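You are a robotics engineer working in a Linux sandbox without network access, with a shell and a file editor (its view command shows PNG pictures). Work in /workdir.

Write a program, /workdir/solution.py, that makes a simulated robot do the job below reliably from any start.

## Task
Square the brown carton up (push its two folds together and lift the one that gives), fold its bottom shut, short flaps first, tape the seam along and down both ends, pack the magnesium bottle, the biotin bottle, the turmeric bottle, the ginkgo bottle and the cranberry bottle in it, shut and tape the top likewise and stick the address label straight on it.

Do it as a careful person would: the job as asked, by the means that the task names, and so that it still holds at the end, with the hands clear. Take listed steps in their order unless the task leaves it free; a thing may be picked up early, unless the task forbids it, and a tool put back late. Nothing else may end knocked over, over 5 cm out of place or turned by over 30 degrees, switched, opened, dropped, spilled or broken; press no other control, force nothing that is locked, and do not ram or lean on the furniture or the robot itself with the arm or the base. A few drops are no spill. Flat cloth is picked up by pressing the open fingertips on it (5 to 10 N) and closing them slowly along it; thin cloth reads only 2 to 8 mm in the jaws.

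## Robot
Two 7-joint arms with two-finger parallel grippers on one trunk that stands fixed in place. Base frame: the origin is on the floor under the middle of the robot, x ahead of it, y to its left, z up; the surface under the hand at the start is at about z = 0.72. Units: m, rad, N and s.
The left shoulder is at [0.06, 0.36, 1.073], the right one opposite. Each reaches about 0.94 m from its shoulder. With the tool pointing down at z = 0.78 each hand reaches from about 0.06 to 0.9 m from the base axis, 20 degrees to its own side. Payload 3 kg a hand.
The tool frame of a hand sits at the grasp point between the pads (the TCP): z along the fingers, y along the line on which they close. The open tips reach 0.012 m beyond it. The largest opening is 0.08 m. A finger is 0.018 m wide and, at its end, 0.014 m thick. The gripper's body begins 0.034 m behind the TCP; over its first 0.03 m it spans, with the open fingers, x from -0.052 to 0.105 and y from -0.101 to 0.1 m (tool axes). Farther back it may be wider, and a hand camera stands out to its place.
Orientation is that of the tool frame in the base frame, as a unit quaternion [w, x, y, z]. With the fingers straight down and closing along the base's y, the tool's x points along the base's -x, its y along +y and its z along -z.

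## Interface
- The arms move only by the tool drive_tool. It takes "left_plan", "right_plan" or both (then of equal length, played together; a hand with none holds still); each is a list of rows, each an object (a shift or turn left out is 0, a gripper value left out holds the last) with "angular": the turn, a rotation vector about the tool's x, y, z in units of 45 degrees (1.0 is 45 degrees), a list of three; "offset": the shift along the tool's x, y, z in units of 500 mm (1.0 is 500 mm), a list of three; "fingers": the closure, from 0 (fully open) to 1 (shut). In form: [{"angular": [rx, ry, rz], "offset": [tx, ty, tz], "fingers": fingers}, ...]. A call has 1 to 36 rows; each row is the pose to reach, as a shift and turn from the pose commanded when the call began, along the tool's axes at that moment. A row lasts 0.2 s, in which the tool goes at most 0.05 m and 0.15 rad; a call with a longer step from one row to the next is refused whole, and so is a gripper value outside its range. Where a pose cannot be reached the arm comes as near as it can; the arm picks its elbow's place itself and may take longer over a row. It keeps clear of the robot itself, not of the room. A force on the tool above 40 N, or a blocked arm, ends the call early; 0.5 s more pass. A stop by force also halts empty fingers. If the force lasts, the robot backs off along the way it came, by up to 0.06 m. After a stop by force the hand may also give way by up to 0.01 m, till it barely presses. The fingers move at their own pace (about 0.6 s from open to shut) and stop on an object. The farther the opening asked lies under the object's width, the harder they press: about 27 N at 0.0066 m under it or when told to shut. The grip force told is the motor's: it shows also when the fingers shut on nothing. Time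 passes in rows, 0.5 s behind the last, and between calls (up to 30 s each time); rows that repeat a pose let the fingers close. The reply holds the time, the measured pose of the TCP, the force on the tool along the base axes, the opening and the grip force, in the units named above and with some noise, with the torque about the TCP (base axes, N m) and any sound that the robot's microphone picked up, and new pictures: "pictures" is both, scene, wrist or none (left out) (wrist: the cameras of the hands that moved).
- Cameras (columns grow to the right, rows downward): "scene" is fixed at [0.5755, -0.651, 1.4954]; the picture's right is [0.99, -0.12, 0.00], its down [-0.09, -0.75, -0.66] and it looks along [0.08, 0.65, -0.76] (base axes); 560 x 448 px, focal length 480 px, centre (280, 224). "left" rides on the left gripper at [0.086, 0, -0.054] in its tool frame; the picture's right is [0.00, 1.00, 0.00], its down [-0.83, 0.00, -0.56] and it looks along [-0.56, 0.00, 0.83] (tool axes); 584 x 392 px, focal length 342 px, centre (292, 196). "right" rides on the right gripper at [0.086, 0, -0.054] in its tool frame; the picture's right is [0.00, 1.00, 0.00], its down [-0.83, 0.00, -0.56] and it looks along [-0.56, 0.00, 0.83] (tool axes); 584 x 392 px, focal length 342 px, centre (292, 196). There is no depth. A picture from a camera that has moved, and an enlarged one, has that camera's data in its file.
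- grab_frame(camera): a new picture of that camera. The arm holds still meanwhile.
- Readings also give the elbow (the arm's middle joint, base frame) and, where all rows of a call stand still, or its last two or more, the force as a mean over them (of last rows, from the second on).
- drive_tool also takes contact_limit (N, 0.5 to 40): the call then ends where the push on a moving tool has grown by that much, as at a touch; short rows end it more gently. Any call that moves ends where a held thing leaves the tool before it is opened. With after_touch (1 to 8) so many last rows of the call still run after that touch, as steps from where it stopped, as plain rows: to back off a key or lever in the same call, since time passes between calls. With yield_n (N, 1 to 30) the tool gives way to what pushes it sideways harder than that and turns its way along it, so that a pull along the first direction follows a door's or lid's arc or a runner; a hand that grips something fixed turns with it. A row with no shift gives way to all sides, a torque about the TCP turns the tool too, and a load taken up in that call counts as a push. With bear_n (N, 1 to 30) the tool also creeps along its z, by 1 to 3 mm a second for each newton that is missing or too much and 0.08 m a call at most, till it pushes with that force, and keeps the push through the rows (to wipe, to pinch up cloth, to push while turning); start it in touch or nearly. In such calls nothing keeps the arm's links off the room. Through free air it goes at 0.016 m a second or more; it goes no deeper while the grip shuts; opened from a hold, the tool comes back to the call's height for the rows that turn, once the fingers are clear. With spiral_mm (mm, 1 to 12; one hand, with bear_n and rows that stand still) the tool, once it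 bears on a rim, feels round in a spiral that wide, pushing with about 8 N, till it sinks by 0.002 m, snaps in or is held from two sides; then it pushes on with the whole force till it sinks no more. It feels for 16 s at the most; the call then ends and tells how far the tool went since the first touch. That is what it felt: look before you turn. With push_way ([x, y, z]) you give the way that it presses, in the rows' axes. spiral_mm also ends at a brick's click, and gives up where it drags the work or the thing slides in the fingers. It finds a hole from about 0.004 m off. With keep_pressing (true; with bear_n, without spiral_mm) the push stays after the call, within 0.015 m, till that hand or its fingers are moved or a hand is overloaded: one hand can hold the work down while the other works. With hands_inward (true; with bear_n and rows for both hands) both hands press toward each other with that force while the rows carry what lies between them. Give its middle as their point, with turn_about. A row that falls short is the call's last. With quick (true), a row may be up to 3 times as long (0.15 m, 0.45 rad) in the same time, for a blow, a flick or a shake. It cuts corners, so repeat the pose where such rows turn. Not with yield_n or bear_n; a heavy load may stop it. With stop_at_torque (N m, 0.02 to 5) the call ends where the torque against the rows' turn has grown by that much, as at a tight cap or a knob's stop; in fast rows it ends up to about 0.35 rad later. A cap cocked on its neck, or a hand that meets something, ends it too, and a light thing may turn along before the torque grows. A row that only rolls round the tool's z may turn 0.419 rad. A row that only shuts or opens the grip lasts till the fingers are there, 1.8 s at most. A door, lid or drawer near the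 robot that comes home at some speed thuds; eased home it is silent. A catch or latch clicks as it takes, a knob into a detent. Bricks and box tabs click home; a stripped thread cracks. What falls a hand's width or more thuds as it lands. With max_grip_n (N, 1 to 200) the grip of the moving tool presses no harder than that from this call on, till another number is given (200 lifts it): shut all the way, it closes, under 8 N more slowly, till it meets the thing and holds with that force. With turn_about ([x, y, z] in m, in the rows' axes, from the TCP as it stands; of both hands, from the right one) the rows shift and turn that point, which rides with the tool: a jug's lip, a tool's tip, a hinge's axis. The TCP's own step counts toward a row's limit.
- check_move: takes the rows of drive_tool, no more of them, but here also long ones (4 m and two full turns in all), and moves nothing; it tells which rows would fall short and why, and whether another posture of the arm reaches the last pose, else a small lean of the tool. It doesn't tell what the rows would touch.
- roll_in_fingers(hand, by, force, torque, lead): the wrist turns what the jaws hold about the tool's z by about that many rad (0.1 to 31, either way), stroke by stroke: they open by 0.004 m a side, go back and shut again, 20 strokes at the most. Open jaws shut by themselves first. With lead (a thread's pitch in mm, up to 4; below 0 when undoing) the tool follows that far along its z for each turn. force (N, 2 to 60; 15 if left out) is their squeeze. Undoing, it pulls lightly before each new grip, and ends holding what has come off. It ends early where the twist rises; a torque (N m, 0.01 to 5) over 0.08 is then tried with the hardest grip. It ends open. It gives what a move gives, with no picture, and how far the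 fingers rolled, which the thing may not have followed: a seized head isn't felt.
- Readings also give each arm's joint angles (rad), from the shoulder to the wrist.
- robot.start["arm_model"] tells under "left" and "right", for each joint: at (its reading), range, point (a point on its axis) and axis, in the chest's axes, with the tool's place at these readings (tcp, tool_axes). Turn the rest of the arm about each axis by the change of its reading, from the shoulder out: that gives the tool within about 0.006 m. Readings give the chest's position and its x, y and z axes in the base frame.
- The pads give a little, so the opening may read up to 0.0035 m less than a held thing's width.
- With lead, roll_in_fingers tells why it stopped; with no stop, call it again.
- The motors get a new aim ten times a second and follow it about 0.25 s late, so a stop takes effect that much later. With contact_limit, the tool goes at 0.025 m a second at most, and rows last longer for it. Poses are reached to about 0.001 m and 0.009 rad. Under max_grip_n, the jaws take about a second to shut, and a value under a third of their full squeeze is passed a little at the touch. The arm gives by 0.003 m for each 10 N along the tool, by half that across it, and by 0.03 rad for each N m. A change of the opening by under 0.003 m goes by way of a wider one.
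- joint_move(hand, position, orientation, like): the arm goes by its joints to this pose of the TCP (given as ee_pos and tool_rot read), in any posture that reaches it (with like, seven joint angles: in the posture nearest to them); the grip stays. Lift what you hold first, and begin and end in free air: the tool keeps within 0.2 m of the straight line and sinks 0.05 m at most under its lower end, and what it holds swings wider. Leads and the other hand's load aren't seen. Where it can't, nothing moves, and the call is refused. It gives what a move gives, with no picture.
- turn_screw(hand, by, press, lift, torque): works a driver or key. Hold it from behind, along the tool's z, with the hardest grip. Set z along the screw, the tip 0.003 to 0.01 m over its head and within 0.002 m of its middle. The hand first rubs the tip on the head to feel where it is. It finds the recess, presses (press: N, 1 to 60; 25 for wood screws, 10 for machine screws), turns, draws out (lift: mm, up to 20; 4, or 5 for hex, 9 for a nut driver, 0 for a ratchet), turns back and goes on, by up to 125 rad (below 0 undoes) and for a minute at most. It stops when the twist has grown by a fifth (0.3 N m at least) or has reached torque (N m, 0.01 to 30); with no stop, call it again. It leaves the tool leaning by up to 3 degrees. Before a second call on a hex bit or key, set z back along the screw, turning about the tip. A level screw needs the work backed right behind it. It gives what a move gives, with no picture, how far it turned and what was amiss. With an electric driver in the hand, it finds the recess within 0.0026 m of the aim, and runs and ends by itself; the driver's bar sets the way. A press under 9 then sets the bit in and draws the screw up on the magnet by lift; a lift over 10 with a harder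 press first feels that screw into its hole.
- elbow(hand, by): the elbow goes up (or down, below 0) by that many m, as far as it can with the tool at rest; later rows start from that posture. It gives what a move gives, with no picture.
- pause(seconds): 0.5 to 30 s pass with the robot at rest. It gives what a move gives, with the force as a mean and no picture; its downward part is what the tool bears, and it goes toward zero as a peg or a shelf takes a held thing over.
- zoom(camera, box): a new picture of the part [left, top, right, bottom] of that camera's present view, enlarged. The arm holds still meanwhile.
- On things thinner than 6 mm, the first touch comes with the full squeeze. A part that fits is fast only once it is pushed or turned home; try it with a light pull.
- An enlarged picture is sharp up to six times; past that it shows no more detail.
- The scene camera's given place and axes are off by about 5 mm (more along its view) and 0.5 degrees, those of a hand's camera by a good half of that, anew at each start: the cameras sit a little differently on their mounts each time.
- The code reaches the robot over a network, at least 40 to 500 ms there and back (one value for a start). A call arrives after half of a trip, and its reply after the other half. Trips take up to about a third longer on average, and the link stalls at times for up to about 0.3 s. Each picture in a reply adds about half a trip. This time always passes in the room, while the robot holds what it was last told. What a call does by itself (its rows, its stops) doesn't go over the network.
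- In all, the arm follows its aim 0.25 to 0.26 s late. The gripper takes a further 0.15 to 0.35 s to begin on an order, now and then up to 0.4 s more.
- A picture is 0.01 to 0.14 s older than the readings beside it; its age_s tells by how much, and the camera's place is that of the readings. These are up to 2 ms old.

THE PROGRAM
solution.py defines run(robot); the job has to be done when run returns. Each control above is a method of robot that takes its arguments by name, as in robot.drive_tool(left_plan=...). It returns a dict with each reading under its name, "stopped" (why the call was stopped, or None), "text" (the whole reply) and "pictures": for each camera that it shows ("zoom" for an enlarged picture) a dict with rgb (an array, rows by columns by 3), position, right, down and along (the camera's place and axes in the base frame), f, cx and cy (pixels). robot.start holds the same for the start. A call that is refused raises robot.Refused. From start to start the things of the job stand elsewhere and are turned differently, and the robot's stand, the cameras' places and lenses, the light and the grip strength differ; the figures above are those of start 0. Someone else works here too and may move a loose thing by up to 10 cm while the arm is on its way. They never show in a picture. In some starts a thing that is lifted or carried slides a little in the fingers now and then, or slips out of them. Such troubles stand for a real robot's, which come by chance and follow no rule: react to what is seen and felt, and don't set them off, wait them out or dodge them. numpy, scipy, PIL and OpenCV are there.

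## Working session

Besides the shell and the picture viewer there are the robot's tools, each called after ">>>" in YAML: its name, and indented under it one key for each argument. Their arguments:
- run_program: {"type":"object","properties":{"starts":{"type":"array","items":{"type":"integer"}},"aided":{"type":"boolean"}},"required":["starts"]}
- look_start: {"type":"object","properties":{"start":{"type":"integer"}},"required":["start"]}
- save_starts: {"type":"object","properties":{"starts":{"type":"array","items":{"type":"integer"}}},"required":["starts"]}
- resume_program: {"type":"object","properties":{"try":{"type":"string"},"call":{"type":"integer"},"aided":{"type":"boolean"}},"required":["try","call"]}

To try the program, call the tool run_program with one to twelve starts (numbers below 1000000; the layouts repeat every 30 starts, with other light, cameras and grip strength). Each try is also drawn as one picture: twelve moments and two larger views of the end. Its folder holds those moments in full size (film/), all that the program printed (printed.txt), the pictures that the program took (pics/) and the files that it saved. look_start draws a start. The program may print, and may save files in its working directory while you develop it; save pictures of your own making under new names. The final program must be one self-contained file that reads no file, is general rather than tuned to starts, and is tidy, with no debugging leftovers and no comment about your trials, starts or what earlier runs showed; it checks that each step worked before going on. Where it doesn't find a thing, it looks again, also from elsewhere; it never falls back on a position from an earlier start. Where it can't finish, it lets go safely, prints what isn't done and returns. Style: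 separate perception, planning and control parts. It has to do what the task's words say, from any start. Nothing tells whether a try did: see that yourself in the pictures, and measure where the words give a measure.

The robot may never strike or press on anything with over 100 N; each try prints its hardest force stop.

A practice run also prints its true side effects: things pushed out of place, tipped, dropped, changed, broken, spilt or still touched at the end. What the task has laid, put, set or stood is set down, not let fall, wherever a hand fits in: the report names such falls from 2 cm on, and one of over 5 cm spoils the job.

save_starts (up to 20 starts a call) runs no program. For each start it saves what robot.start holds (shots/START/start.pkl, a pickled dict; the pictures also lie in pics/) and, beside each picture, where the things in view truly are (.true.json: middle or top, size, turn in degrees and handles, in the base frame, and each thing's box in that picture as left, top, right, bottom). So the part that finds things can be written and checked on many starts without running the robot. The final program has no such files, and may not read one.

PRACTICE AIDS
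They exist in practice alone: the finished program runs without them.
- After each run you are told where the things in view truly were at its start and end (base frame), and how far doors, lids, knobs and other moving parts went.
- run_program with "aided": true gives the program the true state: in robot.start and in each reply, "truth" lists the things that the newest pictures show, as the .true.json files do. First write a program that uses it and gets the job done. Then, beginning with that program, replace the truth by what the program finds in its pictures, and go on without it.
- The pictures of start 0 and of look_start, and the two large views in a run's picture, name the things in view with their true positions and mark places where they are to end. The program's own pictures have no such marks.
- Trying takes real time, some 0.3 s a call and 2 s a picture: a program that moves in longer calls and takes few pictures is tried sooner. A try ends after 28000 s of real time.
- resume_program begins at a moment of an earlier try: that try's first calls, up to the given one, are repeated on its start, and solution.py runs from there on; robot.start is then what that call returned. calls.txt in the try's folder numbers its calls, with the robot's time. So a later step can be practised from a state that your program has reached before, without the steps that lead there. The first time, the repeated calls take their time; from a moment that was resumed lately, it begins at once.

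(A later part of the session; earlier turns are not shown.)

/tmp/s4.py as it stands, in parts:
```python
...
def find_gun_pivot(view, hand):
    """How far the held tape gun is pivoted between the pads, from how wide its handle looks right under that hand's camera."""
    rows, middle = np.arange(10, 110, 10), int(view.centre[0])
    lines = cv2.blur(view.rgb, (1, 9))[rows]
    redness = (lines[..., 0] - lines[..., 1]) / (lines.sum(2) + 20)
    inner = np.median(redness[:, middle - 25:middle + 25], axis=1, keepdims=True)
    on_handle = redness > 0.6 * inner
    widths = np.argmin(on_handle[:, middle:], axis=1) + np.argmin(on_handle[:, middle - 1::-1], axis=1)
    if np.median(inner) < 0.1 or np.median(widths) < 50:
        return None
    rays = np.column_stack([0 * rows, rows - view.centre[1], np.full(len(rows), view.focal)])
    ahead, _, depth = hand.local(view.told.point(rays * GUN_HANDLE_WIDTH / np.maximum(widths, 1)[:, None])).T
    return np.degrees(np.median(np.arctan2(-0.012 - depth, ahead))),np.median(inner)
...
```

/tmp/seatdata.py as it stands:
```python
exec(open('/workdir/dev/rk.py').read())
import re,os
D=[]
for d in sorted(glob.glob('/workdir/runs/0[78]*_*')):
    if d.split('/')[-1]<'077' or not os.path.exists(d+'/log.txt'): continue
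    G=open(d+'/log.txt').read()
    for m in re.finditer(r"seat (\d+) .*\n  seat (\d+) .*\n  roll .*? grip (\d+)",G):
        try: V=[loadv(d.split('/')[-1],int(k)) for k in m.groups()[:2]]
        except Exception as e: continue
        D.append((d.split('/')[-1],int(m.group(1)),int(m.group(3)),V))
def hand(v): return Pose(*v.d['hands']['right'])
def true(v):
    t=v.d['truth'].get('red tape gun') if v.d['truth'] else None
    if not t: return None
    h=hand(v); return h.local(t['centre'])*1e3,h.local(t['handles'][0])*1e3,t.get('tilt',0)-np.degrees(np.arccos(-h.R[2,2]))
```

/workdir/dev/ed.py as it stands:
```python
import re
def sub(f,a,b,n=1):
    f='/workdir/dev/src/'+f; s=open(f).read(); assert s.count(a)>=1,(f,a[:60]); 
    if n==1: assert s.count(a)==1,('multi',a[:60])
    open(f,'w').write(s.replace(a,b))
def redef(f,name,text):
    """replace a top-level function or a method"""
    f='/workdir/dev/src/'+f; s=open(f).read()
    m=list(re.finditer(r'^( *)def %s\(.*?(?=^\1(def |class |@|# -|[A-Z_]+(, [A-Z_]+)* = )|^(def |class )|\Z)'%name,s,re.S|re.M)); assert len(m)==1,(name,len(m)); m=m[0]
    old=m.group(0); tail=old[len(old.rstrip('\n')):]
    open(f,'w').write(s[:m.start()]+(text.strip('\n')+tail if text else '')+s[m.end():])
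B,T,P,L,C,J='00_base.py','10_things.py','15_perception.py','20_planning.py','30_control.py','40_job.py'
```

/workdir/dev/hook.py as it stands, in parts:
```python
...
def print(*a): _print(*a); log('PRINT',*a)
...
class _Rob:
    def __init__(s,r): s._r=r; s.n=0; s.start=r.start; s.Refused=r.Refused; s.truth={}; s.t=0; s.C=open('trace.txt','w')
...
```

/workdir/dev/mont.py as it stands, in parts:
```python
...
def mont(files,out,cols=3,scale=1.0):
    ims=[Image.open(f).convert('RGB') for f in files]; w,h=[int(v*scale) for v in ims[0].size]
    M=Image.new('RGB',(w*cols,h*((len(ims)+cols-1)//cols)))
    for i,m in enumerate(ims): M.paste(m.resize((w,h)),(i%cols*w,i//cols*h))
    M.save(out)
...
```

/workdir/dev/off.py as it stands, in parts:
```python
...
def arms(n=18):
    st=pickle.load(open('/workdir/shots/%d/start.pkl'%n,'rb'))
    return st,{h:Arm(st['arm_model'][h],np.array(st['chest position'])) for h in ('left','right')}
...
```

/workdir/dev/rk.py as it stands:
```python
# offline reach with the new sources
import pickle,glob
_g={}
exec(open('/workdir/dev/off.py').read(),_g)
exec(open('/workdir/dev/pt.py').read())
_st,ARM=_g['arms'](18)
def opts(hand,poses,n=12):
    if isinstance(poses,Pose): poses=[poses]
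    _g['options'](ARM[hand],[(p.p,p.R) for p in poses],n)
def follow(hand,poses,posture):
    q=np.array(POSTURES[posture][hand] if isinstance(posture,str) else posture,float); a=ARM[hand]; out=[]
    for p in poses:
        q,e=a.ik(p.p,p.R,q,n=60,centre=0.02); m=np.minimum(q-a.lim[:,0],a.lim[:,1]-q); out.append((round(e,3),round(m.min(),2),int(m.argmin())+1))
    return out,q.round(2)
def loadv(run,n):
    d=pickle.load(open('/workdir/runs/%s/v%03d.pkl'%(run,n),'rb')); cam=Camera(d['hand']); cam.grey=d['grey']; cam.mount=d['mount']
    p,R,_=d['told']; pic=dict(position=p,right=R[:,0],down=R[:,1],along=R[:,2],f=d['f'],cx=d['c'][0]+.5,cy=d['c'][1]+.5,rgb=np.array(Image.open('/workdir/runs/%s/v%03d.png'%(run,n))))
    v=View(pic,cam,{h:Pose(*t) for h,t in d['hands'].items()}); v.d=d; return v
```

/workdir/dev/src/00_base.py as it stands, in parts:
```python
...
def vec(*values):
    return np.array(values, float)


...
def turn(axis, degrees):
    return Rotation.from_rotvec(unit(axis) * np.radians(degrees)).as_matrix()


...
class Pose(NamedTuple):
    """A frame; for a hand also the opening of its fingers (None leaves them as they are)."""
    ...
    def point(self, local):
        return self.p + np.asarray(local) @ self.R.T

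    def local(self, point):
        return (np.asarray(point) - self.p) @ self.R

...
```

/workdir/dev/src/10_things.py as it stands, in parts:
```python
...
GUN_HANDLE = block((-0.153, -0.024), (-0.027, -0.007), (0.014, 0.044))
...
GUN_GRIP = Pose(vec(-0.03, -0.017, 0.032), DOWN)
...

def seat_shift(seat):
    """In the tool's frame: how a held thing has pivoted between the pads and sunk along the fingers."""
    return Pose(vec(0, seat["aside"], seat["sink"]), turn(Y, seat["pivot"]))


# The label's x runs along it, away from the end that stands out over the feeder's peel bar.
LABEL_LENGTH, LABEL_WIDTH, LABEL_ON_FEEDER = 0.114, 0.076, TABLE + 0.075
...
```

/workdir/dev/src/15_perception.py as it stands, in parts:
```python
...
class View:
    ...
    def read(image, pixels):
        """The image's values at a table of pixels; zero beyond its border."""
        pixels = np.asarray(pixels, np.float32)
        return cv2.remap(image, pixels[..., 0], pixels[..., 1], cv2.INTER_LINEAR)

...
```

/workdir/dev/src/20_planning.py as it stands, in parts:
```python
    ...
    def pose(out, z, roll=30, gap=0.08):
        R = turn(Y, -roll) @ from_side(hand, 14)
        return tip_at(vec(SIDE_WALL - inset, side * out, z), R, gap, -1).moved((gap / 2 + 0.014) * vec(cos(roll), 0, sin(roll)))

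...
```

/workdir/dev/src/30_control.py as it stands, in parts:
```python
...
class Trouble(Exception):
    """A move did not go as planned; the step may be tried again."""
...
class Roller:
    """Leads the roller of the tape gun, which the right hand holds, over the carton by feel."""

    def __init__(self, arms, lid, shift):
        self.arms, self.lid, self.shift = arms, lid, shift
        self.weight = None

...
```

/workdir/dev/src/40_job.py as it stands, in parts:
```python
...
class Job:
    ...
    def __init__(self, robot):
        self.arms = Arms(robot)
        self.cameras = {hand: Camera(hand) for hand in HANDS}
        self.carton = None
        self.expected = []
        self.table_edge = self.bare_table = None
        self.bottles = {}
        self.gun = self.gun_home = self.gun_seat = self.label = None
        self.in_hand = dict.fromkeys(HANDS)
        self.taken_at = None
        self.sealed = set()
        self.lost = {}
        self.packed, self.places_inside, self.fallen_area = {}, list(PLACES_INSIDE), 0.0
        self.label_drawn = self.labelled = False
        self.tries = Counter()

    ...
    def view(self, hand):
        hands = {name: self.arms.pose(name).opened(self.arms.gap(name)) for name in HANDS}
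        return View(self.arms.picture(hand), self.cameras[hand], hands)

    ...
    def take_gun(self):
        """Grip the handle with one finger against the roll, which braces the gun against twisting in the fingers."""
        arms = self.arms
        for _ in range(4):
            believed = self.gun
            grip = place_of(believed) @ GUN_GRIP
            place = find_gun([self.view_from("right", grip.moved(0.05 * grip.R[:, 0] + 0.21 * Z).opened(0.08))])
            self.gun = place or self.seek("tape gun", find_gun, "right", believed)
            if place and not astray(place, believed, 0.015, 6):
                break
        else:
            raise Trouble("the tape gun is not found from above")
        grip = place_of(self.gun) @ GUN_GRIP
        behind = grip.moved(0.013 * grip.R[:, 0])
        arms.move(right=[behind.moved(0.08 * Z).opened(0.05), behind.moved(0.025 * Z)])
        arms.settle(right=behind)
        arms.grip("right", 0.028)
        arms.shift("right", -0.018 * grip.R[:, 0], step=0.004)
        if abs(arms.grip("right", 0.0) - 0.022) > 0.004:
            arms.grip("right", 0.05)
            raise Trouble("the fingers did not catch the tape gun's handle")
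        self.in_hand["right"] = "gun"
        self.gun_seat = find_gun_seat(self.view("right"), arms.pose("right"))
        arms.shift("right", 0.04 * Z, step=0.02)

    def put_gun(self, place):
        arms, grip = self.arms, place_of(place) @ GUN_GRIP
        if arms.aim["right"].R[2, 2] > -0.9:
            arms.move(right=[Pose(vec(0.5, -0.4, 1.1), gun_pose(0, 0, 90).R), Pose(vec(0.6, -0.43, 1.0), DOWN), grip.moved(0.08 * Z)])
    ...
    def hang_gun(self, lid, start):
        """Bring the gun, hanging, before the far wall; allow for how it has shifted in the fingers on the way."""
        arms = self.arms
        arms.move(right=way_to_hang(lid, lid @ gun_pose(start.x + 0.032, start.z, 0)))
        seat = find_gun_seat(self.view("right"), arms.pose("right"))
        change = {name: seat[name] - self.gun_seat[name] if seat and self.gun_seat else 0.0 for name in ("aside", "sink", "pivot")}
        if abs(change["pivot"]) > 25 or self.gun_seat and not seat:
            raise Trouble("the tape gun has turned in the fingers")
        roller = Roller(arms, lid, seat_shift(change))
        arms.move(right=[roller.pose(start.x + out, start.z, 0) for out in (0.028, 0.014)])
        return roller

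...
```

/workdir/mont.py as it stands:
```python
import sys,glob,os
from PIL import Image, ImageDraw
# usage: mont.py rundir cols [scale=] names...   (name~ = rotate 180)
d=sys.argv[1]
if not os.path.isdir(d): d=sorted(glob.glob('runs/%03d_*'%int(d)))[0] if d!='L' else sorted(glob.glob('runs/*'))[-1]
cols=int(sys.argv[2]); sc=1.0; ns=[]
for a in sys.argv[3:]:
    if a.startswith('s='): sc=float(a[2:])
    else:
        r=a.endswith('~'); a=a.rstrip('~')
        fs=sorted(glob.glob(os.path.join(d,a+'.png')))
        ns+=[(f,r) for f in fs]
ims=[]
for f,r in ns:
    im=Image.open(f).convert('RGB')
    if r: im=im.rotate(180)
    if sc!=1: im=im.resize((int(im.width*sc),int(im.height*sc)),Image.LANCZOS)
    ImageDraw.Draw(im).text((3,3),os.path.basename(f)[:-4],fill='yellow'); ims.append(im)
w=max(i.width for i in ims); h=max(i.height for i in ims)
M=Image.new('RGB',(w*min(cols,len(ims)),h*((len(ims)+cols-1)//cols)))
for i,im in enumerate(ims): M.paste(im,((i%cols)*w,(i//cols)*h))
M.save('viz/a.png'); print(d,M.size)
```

```bash
cd /workdir; for t in 0.5 0.4; do sed "s/redness > 0.6/redness > $t/" /tmp/s4.py > /tmp/s5.py; python3 /tmp/s5.py | tail -3; done; cp -r dev/src dev/src_bak7; cat dev/hook.py; cat mk.sh
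```

```text
diff [ 0.97 -0.38] 0.62 1.46
abs [ 1.07 -1.94] 1.76 4.05
-0.8986963361577004 1.8459426055933783
diff [ 0.96 -0.43] 0.59 1.2
abs [ 1.06 -1.62] 1.74 3.98
-0.5380296718038892 1.8551759535000643

# ---- dev hook
import pickle as _pk, os as _os, time as _time, traceback as _tb, json as _json
from PIL import Image as _Im
_L=open('log.txt','w')
_print=print
def log(*a): _print(*a,file=_L,flush=True)
def print(*a): _print(*a); log('PRINT',*a)
np.set_printoptions(precision=3,suppress=True,linewidth=200)
class _Rob:
    def __init__(s,r): s._r=r; s.n=0; s.start=r.start; s.Refused=r.Refused; s.truth={}; s.t=0; s.C=open('trace.txt','w')
    def __getattr__(s,k):
        f=getattr(s._r,k)
        def g(**kw):
            fr=[x for x in _tb.extract_stack() if x.name in Job.__dict__ or x.name in Roller.__dict__]
            where='%s:%d'%(fr[-1].name,fr[-1].lineno) if fr else ''
            try: r=f(**kw)
            except s.Refused as e: log('REFUSED',where,str(e)[:200]); raise
            s.n+=1; s.t=r.get('time_s',s.t)
            if r.get('truth'): s.truth={t['name']:t for t in r['truth']}
            if 'left_ee_pos' in r:
                ex=[l for l in r['text'].split('\n') if not l.startswith(('left_','right_','time_s','chest','stops so far','left joints','right joints','pictures'))]
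                print_=lambda *a:_print(*a,file=s.C,flush=True)
                print_(s.n,'%.0f'%s.t,k[:5],where,*['%s %s F%s g%.4f q%s'%(h[0].upper(),np.round(r[h+'_ee_pos'],4),np.round(r[h+'_wrist_force'],1),r[h+'_finger_gap'],np.round(r[h+'_joint angles'],1)) for h in HANDS if h+'_plan' in kw or kw.get('hand')==h],'|',' '.join(ex)[:260])
                ex=[l for l in ex if 'as much as was asked' not in l and l not in('heard: rip','heard: rip, rip')]
                if ex and k=='drive_tool': log('  TEXT',s.n,where,' '.join(ex)[:260])
            return r
        return g
def _fmt(c): return ' '.join('%s=%s'%(k,v if isinstance(v,str) else '%.3f'%v if k in 'xyz' else '%.0f'%v) for k,v in c.items()) if c else str(c)
_view=Job.view
def _v(s,hand):
    v=_view(s,hand); r=s.arms.robot; _Im.fromarray(v.rgb.astype(np.uint8)).save('v%03d.png'%r.n)
    _pk.dump(dict(told=tuple(v.told),f=v.focal,c=v.centre,hand=hand,grey=v.camera.grey,mount=v.camera.mount,hands={h:tuple(s.arms.pose(h).opened(s.arms.gap(h))) for h in HANDS},truth=r.truth,carton=s.carton,expected=s.expected),open('v%03d.pkl'%r.n,'wb'))
    return v
Job.view=_v
_tc=track_carton
def track_carton(views,guesses):
    c,sup=_tc(views,guesses); T=_R.truth
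    tr=' '.join(sorted('%s=%.0f'%(''.join(w[0] for w in n.split()[2:]),t['now']) for n,t in T.items() if 'now' in t and abs(t['now'])>2.5 and 'carton' in n))
    k=T.get('brown carton'); e=''
    if k and c:
        F=carton_frame(c); d=min((F.point(vec(s*WIDTH/2*cos(c['corner']),s*(WIDTH/2*sin(c['corner'])+CARD/2),0))-k['centre'] for s in (1,-1)),key=np.linalg.norm); e='err %s %.0f'%((d*1000).round(0),wrap(c['yaw']-k['yaw'],90))
    log('  see',_R.n,_fmt(c).replace('stance=',''),'sup %.2f'%sup,e,tr); return c,sup
def _wrap(name,tn):
    f=globals()[name]
    def g(views,*a):
        r=f(views,*a); t=_R.truth.get(tn(*a)); log('  '+name,_R.n,tn(*a),_fmt(r),'err %s'%((vec(r['x'],r['y'])-t['centre'][:2])*1000).round(0) +(' tilt %.0f'%t['tilt'] if t.get('tilt',0)>20 else '') if r and t else t and (t['centre'],t.get('tilt')) or ''); return r
    globals()[name]=g
_wrap('find_gun',lambda:'red tape gun'); _wrap('find_bottle',lambda b,*a:b.name+' bottle'); _wrap('find_label',lambda *a:'address label')
_ns=Job.next_step
def _plain(o):
    if isinstance(o,Pose): return ('POSE',)+tuple(o)
    if isinstance(o,Camera): return ('CAM',o.__dict__)
    if isinstance(o,Bottle): return ('BOT',o.name)
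    if isinstance(o,dict): return {(('BOT',k.name) if isinstance(k,Bottle) else k):_plain(v) for k,v in o.items()}
    return o
def _rich(o):
    if isinstance(o,tuple) and o and isinstance(o[0],str):
        if o[0]=='POSE': return Pose(*o[1:])
        if o[0]=='CAM': c=Camera(o[1]['hand']); c.__dict__.update(o[1]); return c
        if o[0]=='BOT': return next(b for b in BOTTLES if b.name==o[1])
    if isinstance(o,dict): return {_rich(k):_rich(v) for k,v in o.items()}
    return o
def _n(s):
    st=_ns(s); r=s.arms.robot; nm=st and st.__name__
    log('STEP',nm,'call',r.n,'t=%.0f'%r.t,'wall %.0f'%(_time.time()-_T0))
    _pk.dump({k:_plain(v) for k,v in s.__dict__.items() if k!='arms'},open('state%d.pkl'%r.n,'wb'))
    if nm in _CFG.get('stop',[]) or max(s.tries.values(),default=0)>_CFG.get('maxtries',99) or s.tries.get('trouble',0)>_CFG.get('maxtrouble',99): raise SystemError
    return st
Job.next_step=_n
_ra=Roller.follow
def _r(s,path,trim):
    n=_R.n; trim=_ra(s,path,trim); log('  roll',n,_R.n-n,len(path),(trim*1000).round(0),'grip %.0f'%s.arms.reply['right_grasp_force']); return trim
Roller.follow=_r
_gs=find_gun_seat
def find_gun_seat(v,h):
    r=_gs(v,h); t=_R.truth.get('red tape gun'); log('  seat',_R.n,r and {k:round(float(x),4) for k,x in r.items()},(h.local(t['centre'])*1000).round(1) if t else ''); return r
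_ai=area_inside
def area_inside(v,c,k):
    r=_ai(v,c,k); log('  inside',_R.n,int(1e6*r),{n[:3]:t['centre'] for n,t in _R.truth.items() if 'bottle' in n}); return r
_ji=Job.__init__
def _i(s,r):
    global _J; _J=s; _ji(s,r); s.arms.rng=np.random.default_rng(int(1e4*abs(r.start['left_ee_pos'][0]+r.start['right_ee_pos'][1]))+_CFG.get('seed',0)); s.arms.fuse=None; s.arms.last=None; s.arms.made=Counter()
Job.__init__=_i
_dr=Arms._drive
def _d(s,rows,opt):
    h=next((h for h in HANDS if _J.in_hand[h]),None); held=h and _J.in_hand[h]
    if held!=s.last:
        s.last=held; s.fuse=None
        if held:
            kind='gun' if held=='gun' else 'bottle'; p,top,most=_CFG.get(kind,(0,0,0))
            if (kind=='bottle' or _J.carton['stance'] in _CFG.get('gunat',(UPRIGHT,))) and s.made[kind]<most and s.rng.random()<p: s.fuse=int(s.rng.integers(*top)); s.made[kind]+=1
    if s.fuse is not None and h in rows:
        if s.fuse<len(rows[h]) and not opt:
            k=max(s.fuse,1); s.fuse=None; R=rows[h][:k+2]; R=R[:k]+[p.opened(.08) for p in R[k:] or R[-1:]]
            _dr(s,{h:R},opt); log('INJECT',_R.n,held if held=='gun' else held.name,s.aim[h].p); _dr(s,{h:[s.aim[h].moved(.03*Z)]},{}); _dr(s,{h:[s.aim[h].opened(0)]},{}); raise Trouble('injected')
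        s.fuse-=len(rows[h])
    return _dr(s,rows,opt)
Arms._drive=_d
_run=run
def run(robot):
    global _R,_T0
    _R=_Rob(robot); _T0=_time.time()
    if _CFG.get('state'):
        def sv(s):
            s.__dict__.update(_rich(_pk.load(open(_CFG['state'],'rb')))); s.tries=Counter(); _R.n=_CFG.get('n',int(_CFG['state'].split('state')[-1][:-4])); exec(_CFG.get('pre',''),{**globals(),'s':s})
        Job.survey=sv
    try: _run(_R)
    except SystemError: log('STOPPED by dev')
    except Exception: log(_tb.format_exc()[-1500:]); raise
    log('END t=%.0f calls %d wall %.0f'%(_R.t,_R.n,_time.time()-_T0))
#!/bin/bash
# mk.sh final | mk.sh "{cfg}"
cd /workdir
if [ "$1" = final ]; then cat dev/src/*.py > solution.py
else (cat dev/src/*.py; echo "_CFG=${1:-dict()}"; cat dev/hook.py; [ -n "$2" ] && cat $2) > solution.py; fi
python3 -m pyflakes solution.py 2>/dev/null | head; python3 -m py_compile solution.py; wc -l solution.py
```

```bash
cd /workdir; cat > /tmp/e.py <<'EOF'
exec(open('/workdir/dev/ed.py').read())
redef(P,'find_gun_seat','''def find_gun_pivot(view, hand):
    """How the held tape gun is pivoted between the pads, from how wide its handle looks right under that hand's camera."""
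    rows, middle = np.arange(10, 110, 10), int(view.centre[0])
    lines = cv2.blur(view.rgb, (1, 9))[rows]
    redness = (lines[..., 0] - lines[..., 1]) / (lines.sum(2) + 20)
    inner = np.median(redness[:, middle - 25:middle + 25], axis=1, keepdims=True)
    on_handle = redness > 0.45 * inner
    widths = np.argmin(on_handle[:, middle:], axis=1) + np.argmin(on_handle[:, middle - 1::-1], axis=1)
    if np.median(inner) < 0.1 or np.median(widths) < 50:
        return None
    rays = np.column_stack([0 * rows, rows - view.centre[1], np.full(len(rows), view.focal)])
    back, _, depth = hand.local(view.told.point(rays * np.ptp(GUN_HANDLE[:, 1]) / np.maximum(widths, 1)[:, None])).T
    return np.degrees(np.median(np.arctan2(GUN_GRIP.p[2] - GUN_HANDLE[:, 2].max() - depth, back)))
''')
sub(T,'''def seat_shift(seat):
    """In the tool's frame: how a held thing has pivoted between the pads and sunk along the fingers."""
    return Pose(vec(0, seat["aside"], seat["sink"]), turn(Y, seat["pivot"]))


''','')
sub(J,'self.gun_home = self.gun_seat = self.label','self.gun_home = self.gun_pivot = self.label')
sub(J,'self.gun_seat = find_gun_seat(self.view','self.gun_pivot = find_gun_pivot(self.view')
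sub(J,'''        seat = find_gun_seat(self.view("right"), arms.pose("right"))
        change = {name: seat[name] - self.gun_seat[name] if seat and self.gun_seat else 0.0 for name in ("aside", "sink", "pivot")}
        if abs(change["pivot"]) > 25 or self.gun_seat and not seat:
            raise Trouble("the tape gun has turned in the fingers")
        roller = Roller(arms, lid, seat_shift(change))
''','''        pivot = find_gun_pivot(self.view("right"), arms.pose("right"))
        if pivot is None or abs(pivot - (self.gun_pivot or 0.0)) > 25:
            raise Trouble("the tape gun has turned in the fingers")
        roller = Roller(arms, lid, 0.0 if self.gun_pivot is None else pivot - self.gun_pivot)
''')
sub(J,'allow for how it has shifted in the fingers','allow for how it has pivoted in the fingers')
sub(C,'''    def __init__(self, arms, lid, shift):
        self.arms, self.lid, self.shift = arms, lid, shift
''','''    def __init__(self, arms, lid, pivot):
        self.arms, self.lid = arms, lid
        self.shift = Pose(np.zeros(3), turn(Y, pivot))
''')
s=open('/workdir/dev/hook.py').read()
s=s.replace('''_gs=find_gun_seat
def find_gun_seat(v,h):''','''_gs=find_gun_pivot
def find_gun_pivot(v,h):''').replace("r and {k:round(float(x),4) for k,x in r.items()}","r and round(r,1)")
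open('/workdir/dev/hook.py','w').write(s)
EOF
python3 /tmp/e.py; python3 dev/lint.py; cat > /tmp/s6.py <<'EOF'
exec(open('/tmp/seatdata.py').read())
print([round(find_gun_pivot(V[1],hand(V[1]))-find_gun_pivot(V[0],hand(V[0])),1) for *_,V in D])
EOF
python3 /tmp/s6.py; ls runs/082_start121 | head -20; ls runs/082_start121/film
```

```text
long lines 6 max 144
[np.float64(-0.7), np.float64(0.6), np.float64(-0.6), np.float64(-1.1), np.float64(0.3), np.float64(-1.0), np.float64(0.7), np.float64(0.7), np.float64(0.4), np.float64(0.6), np.float64(0.6), np.float64(9.0), np.float64(8.8), np.float64(-1.0), np.float64(-1.1), np.float64(-0.9), np.float64(3.3), np.float64(0.7), np.float64(0.3), np.float64(0.1), np.float64(-0.2), np.float64(1.1), np.float64(3.3), np.float64(0.5), np.float64(-0.4), np.float64(-0.4), np.float64(-0.3), np.float64(0.3), np.float64(-0.7), np.float64(-0.6), np.float64(1.1), np.float64(0.4), np.float64(0.8), np.float64(1.0), np.float64(0.4), np.float64(0.6), np.float64(0.6), np.float64(-0.9), np.float64(-0.4), np.float64(0.7), np.float64(2.2), np.float64(0.3), np.float64(0.1), np.float64(1.0), np.float64(1.3), np.float64(0.4), np.float64(0.5), np.float64(1.8), np.float64(1.2), np.float64(0.1), np.float64(0.6), np.float64(-0.0), np.float64(1.8), np.float64(0.4), np.float64(-1.3), np.float64(-0.1), np.float64(0.4), np.float64(-0.4), np.float64(-0.6), np.float64(-0.2), np.float64(-1.0), np.float64(-0.6), np.float64(-0.5), np.float64(-1.6), np.float64(-0.3), np.float64(0.4), np.float64(0.3), np.float64(-0.1), np.float64(3.1), np.float64(1.1), np.float64(-0.1), np.float64(0.1), np.float64(0.3), np.float64(0.2), np.float64(0.1), np.float64(0.3), np.float64(0.9), np.float64(1.0), np.float64(4.4)]
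calls.txt
film
film.png
log.txt
pics
printed.txt
solution.py
state101.pkl
state116.pkl
state13.pkl
state131.pkl
state146.pkl
state160.pkl
state176.pkl
state233.pkl
state292.pkl
state34.pkl
state349.pkl
state408.pkl
state46.pkl
00_0s.png
01_48s.png
02_95s.png
03_154s.png
04_246s.png
05_389s.png
06_638s.png
07_788s.png
08_975s.png
09_1202s.png
10_1482s.png
11_1757s.png
```

```bash
cd /workdir; python3 -c "
from PIL import Image
print(Image.open('runs/082_start121/film.png').size)"; ls runs/082_start121/film runs/082_start121/pics | tail -8; cat runs/082_start121/printed.txt; cat dev/mont.py
```

```text
(1280, 1000)
963_right.json
963_right.png
990_right.json
990_right.png
993_left.json
993_left.png
994_right.json
994_right.png
Trying again: the tape did not catch
Trying again: the tape did not catch
Trying again: the tape did not catch
Trying again: the tape did not catch
Trying again: the fingers did not catch the turmeric bottle
The top has no tape down the far end and down the near end
The carton is packed, taped and labelled.
import sys,glob
from PIL import Image
def mont(files,out,cols=3,scale=1.0):
    ims=[Image.open(f).convert('RGB') for f in files]; w,h=[int(v*scale) for v in ims[0].size]
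    M=Image.new('RGB',(w*cols,h*((len(ims)+cols-1)//cols)))
    for i,m in enumerate(ims): M.paste(m.resize((w,h)),(i%cols*w,i//cols*h))
    M.save(out)
if __name__=='__main__': mont(sys.argv[4:],sys.argv[1],int(sys.argv[2]),float(sys.argv[3]))
```

View /workdir/runs/082_start121/film.png

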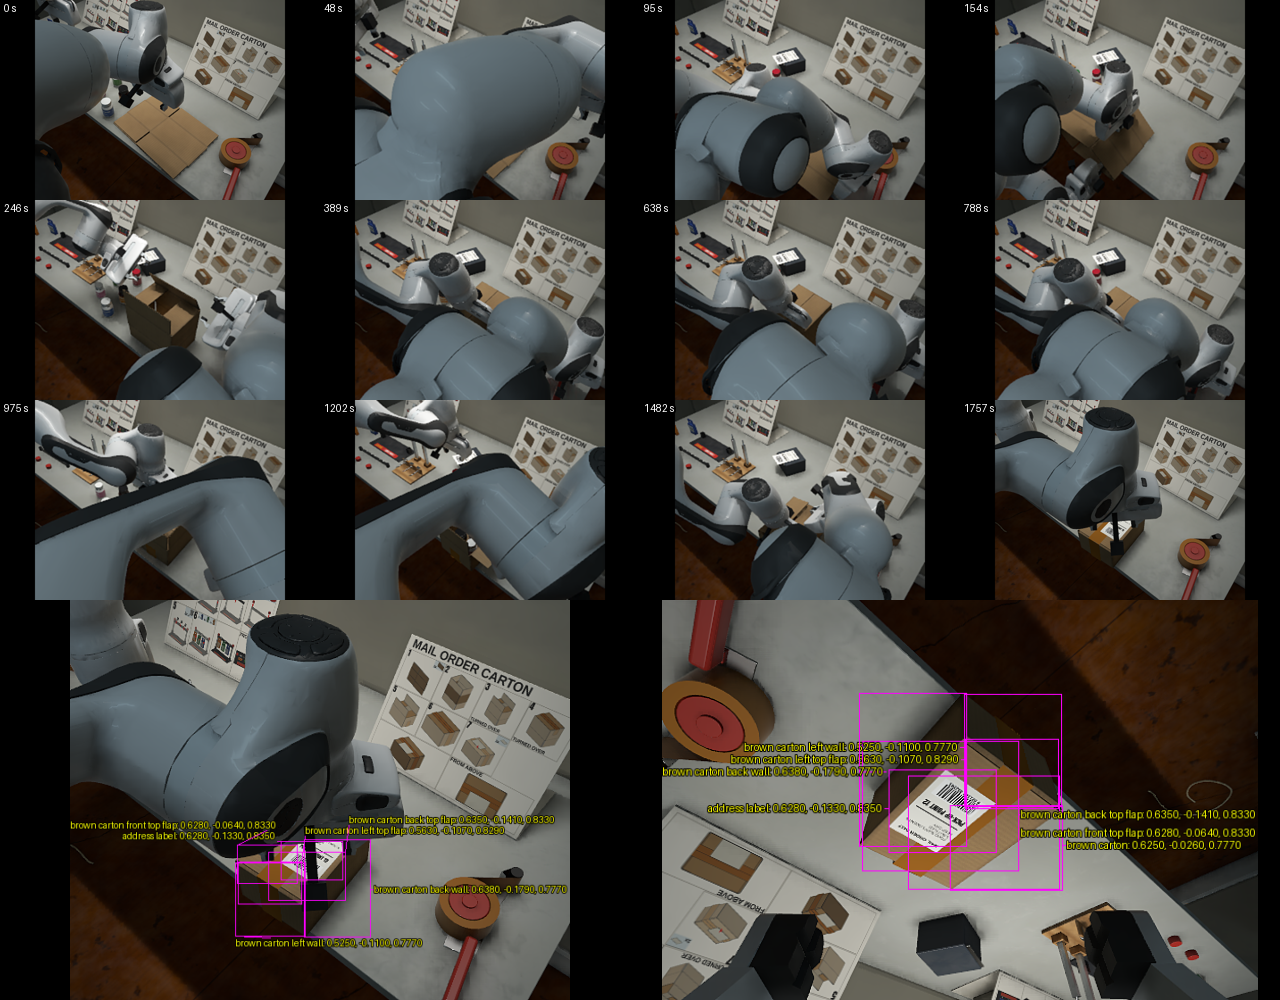

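```bash
cd /workdir; cat > /tmp/ends.py <<'EOF'
import sys,glob,os
sys.path.insert(0,'/workdir/dev')
from mont import mont
from PIL import Image
fs=[]
for d in sorted(glob.glob('/workdir/runs/'+sys.argv[1])):
    im=Image.open(d+'/film.png').crop((662,600,1258,1000)); f='/tmp/end_%s.png'%d.split('_')[-1]; im.save(f); fs.append(f); print(d.split('/')[-1],end=' ')
mont(fs,'/tmp/a.png',3,1.0)
EOF
python3 /tmp/ends.py '082*'; sed -n 690,859p dev/src/40_job.py
```

```text
082_start102 082_start120 082_start121 082_start122 082_start123 082_start124 082_start125 082_start126 082_start127 082_start128 082_start129 082_start130             raise Trouble(f"there is no room in the carton for the {bottle.name} bottle")
        self.set_bottle_down(pose)
        self.count_packed(bottle, self.places_inside[0])
        arms.move(left=[arms.aim["left"].at_height(CARRY_HEIGHT), arms.aim["left"]._replace(p=vec(0.66, 0.1, CARRY_HEIGHT))])

    def is_free(self, pose):
        """Lower the held bottle nearly to its place in the carton; by feel, if another has fallen in."""
        arms, jumbled = self.arms, None in self.packed.values()
        way = [arms.aim["left"].at_height(CARRY_HEIGHT), pose.at_height(CARRY_HEIGHT)]
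        arms.move(left=way + [pose.moved((0.1 if jumbled else 0.012) * Z)], step=0.035)
        return not (jumbled and arms.move(left=pose.moved(0.008 * Z), step=0.005, contact_limit=4))

    def count_packed(self, bottle, place):
        """Note the bottle's place in the carton, which is not known of one that fell in."""
        self.packed[bottle.name] = place
        del self.bottles[bottle.name], self.places_inside[0]

    def find_slipped_bottle(self):
        """A bottle that fell into the carton is packed; one that fell beside it may have knocked others over."""
        bottle, near = next(iter(self.lost.items()))
        if self.carton["stance"] == UPRIGHT and self.more_inside():
            self.count_packed(bottle, None)
        else:
            self.stand_by("right")
            self.bottles[bottle.name] = self.seek_bottle(bottle, near)
            views = self.views_of("left", {"x": 0.72, "y": 0.17})
            for other, believed in self.others(bottle).items():
                self.bottles[other.name] = self.find_bottle(views, other, believed) or believed
        del self.lost[bottle]

    def more_inside(self):
        """Whether the carton holds more than it is known to."""
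        self.stand_by("left")
        views = [self.view_from("right", pose) for pose in inside_viewpoints(self.carton)]
        floor = place_of(self.carton)
        known = [solid for bottle in BOTTLES if self.packed.get(bottle.name)
                 for solid in bottle.shape(standing_at(*floor.point((*self.packed[bottle.name], 0))[:2], CARTON_FLOOR))]
        before, self.fallen_area = self.fallen_area, area_inside(views, self.carton, known)
        return self.fallen_area > before + 0.0003

    # ------------------------------------------------------------------------------------- the top

    def shut_top(self):
        """Fold the short flaps down and the long ones over them; one hand always presses, so the carton stays put."""
        arms, carton, rim = self.arms, self.carton, rim_frame(self.carton)

        def bring_over(hand, x, gap):
            way = [rim @ long_flap_lift(hand, angle, x, gap) for angle in np.linspace(carton[hand] - 12, 86, 20)]
            outside = way[0].moved(0.038 * SIDE[hand] * rim.R[:, 1])
            arms.move(**{hand: [arms.aim[hand].moved(vec(0, 0.03 * SIDE[hand], 0.04)), outside.moved(0.07 * Z), outside, way[0]]})
            arms.move(**{hand: way}, step=0.01)

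        def fold_short(hand, end, gap, radius):
            way = [rim @ short_flap_push(hand, end, angle, gap, radius) for angle in np.linspace(-15, 92, 13)]
            arms.move(**{hand: [arms.aim[hand].at_height(way[0].p[2] + 0.05), way[0].moved(0.05 * Z), way[0]]})
            arms.move(**{hand: way}, step=0.008)
            arms.press(hand, 14)

        for hand in HANDS:
            self.come(hand, rim @ Pose(vec(0, 0.17 * SIDE[hand], 0.12), from_side(hand, 40), 0.0), "from the side")
        self.expect(far=88.0, near=88.0, right=45.0, left=13.0)
        if min(carton["far"], carton["near"]) <= 55:
            hold = rim @ tip_at(vec(-0.02, 0.066, 0), from_side("left", 40), 0.04, -1)
            arms.lean_on("left", [hold.moved(0.05 * Z), hold], 14)
            fold_short("right", 1, 0.0, 0.05)
            fold_short("left", -1, 0.08, 0.066)
        bring_over("right", 0.085, 0.0)
        arms.press("right", 14)
        if carton["left"] < 0:
            bring_over("left", -0.03, 0.06)
            arms.move(left=[rim @ long_flap_lift("left", angle, -0.03, 0.06) for angle in (75, 55, 35, 15, -5)], step=0.015)
        way = [rim @ seam_sweep(angle) for angle in np.linspace(-10, 86, 11)]
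        arms.move(left=[arms.aim["left"].moved(vec(-0.02, 0.03, 0.07)), Pose(way[0].p + vec(-0.02, 0.04, 0.09), pointing(-120, 60)),
                        way[0].moved(0.06 * Z), way[0]])
        arms.move(left=way, step=0.01)
        arms.press("left", 20)
        arms.move(right=[arms.aim["right"].moved(vec(0, -0.04, 0.05)), arms.aim["right"]._replace(p=vec(0.64, -0.38, HIGH - 0.04))])
        self.expected = []
        self.tape()

    def label_on_lid(self):
        """Look at the carton from the right, and find the label on its lid."""
        self.stand_by("right")
        views = [self.view("right")]
        if not self.recognise(views, [self.carton]):
            raise Trouble("the carton cannot be made out")
        return find_label(views, lid_frame(self.carton).p[2], self.carton["yaw"] + np.arange(-88, 90, 4), self.carton)

    def stick_label(self):
        label = self.label_on_lid()
        if label is None:
            self.take_label()
            self.lay_label()
            self.stand_by("left")
            label = self.label_on_lid()
            if label is None:
                raise Trouble("the label is not on the lid")
        self.press_label(label)
        label = self.label_on_lid()
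        if label is None:
            raise Trouble("the label has not stayed on the lid")
        if abs(wrap(label["yaw"] - self.carton["yaw"], 90)) > 8:
            raise GiveUp("the label sticks askew")
        self.labelled = True

    def take_label(self):
        """Pinch the label's free end and draw it off the feeder; once drawn, it clings to a finger till it is pinned."""
        arms = self.arms
        label = self.search(lambda views: find_label(views, LABEL_ON_FEEDER, FEEDER_YAWS, self.label), "left", self.label)
        if label is None:
            if self.label_drawn:
                return
            raise GiveUp("the label is nowhere to be seen")
        self.label, self.label_drawn = label, True
        pinch, feeder = label_pinch(self.label), place_of(self.label)
        self.come("left", pinch.moved(-0.07 * pinch.R[:, 2]), "forward")
        arms.move(left=pinch, step=0.02)
        arms.grip("left", 0.0)
        arms.move(left=[pinch.opened(None).moved(feeder.R @ vec(-back, 0, up))
                        for back, up in ((0.02, 0.005), (0.06, 0.015), (0.11, 0.03), (0.14, 0.08))], step=0.01)
        arms.move(left=arms.aim["left"].at_height(0.99), step=0.03)

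    def lay_label(self):
        """Lay the label on the lid, and pin it with the right fingertips while the left ones come away from its glue."""
        arms = self.arms
        self.glance("right")
        lid = lid_frame(self.carton)
        way, pin = within(lid, [label_lay(*angles) for angles in LABEL_LAY]), lid @ LABEL_PIN
        self.come("left", way[0].at_height(0.99).opened(0.0), "forward")
        arms.move(left=way[0].moved(0.03 * Z))
        self.come("right", pin.moved(vec(0.04, -0.22, 0.15)), "down")
        arms.move(left=way, step=0.01)
        arms.lean_on("right", [pin.moved(vec(0.04, 0, 0.06)), pin], 10)
        arms.grip("left", 0.012)
        arms.shift("left", lid.R @ vec(-0.05, 0, 0.005), step=0.005)
        arms.shift("right", vec(0.03, -0.1, 0.15))
        arms.shift("left", lid.R @ vec(-0.03, 0, 0.15))

    def press_label(self, label):
        """Dab the label down all over with the right fingertips."""
        arms = self.arms
        dabs = [place_of(label, label["z"]) @ tip_at(vec(x, y, 0), DOWN, 0.0) for x in (0, 0.038, -0.038) for y in (-0.018, 0.018)]
        self.stand_by("left")
        self.come("right", dabs[0].moved(0.02 * Z), "down")
        for dab in dabs:
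            arms.move(right=[arms.aim["right"].at_height(dab.p[2] + 0.012), dab.moved(0.012 * Z)], step=0.02)
            if not arms.move(right=dab.moved(-0.006 * Z), step=0.003, contact_limit=3):
                raise Trouble("the fingers did not meet the lid")
            arms.move(right=[arms.aim["right"]] * 5, bear_n=8)
        arms.shift("right", 0.1 * Z)

    def undone(self):
        """The parts of the job that are not known to be done."""
        parts = [("squaring the carton", self.carton is not None and self.carton["stance"] != LYING),
                 ("shutting and taping the bottom", "bottom" in self.sealed),
                 *((f"packing the {bottle.name} bottle", bottle.name in self.packed) for bottle in BOTTLES),
                 ("shutting and taping the top", "top" in self.sealed), ("sticking the label on", self.labelled)]
        return [name for name, done in parts if not done]


def run(robot):
    job = Job(robot)
    try:
        job.run()
    except (GiveUp, Trouble) as reason:
        print("Giving up:", reason)
        job.back_off()
    undone = job.undone()
    print("Not done: " + "; ".join(undone) if undone else "The carton is packed, taped and labelled.")
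```

View /tmp/a.png

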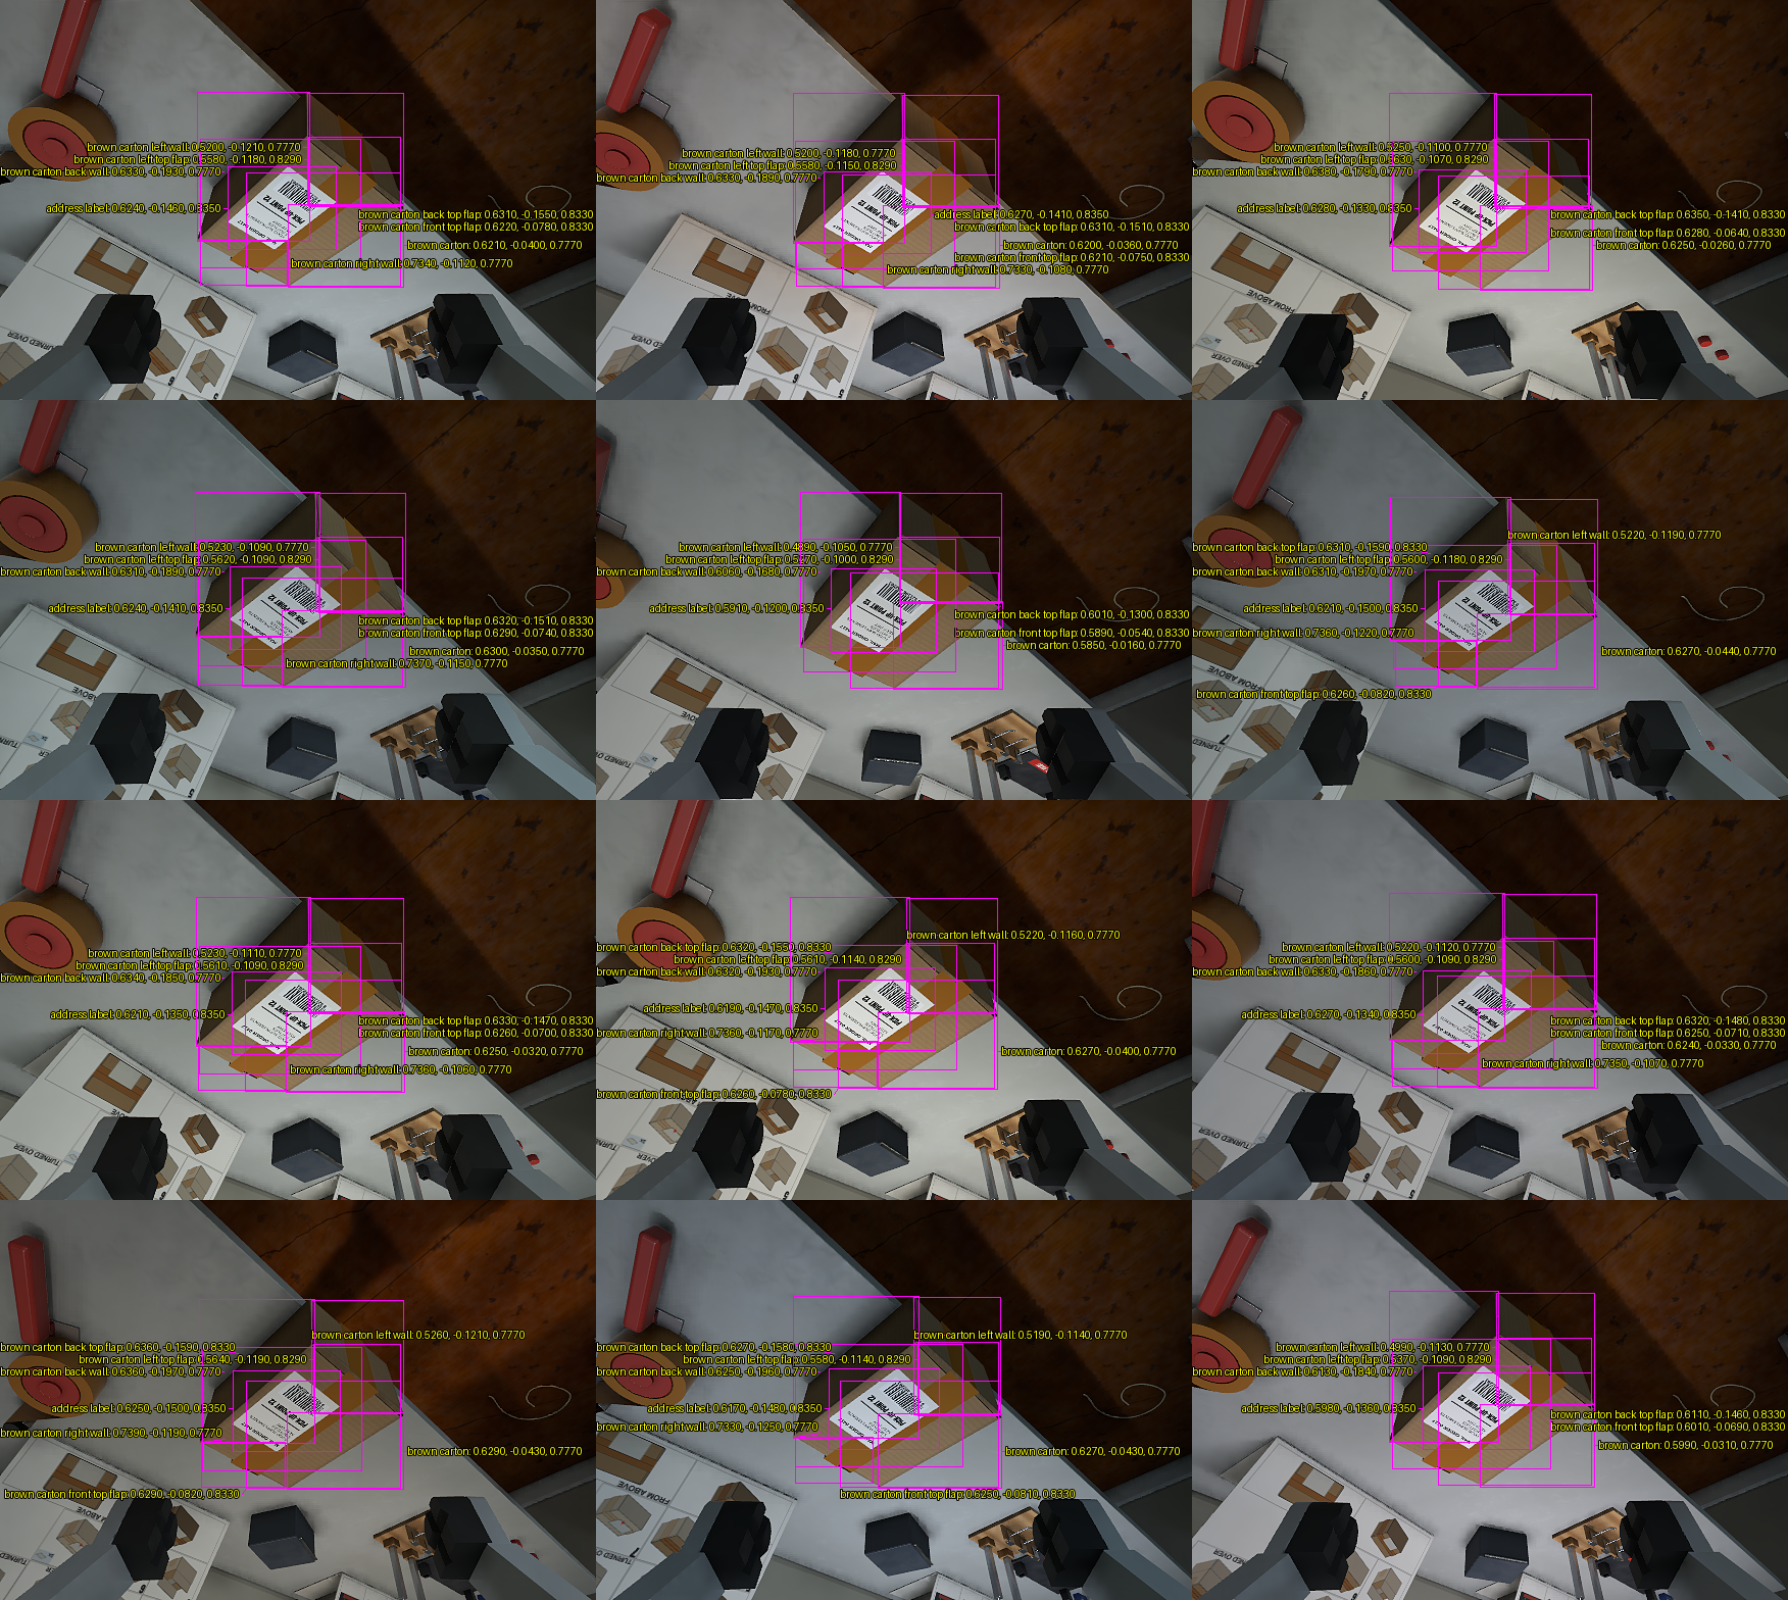

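```bash
cd /workdir; ./mk.sh final
```

```text
2228 solution.py
```

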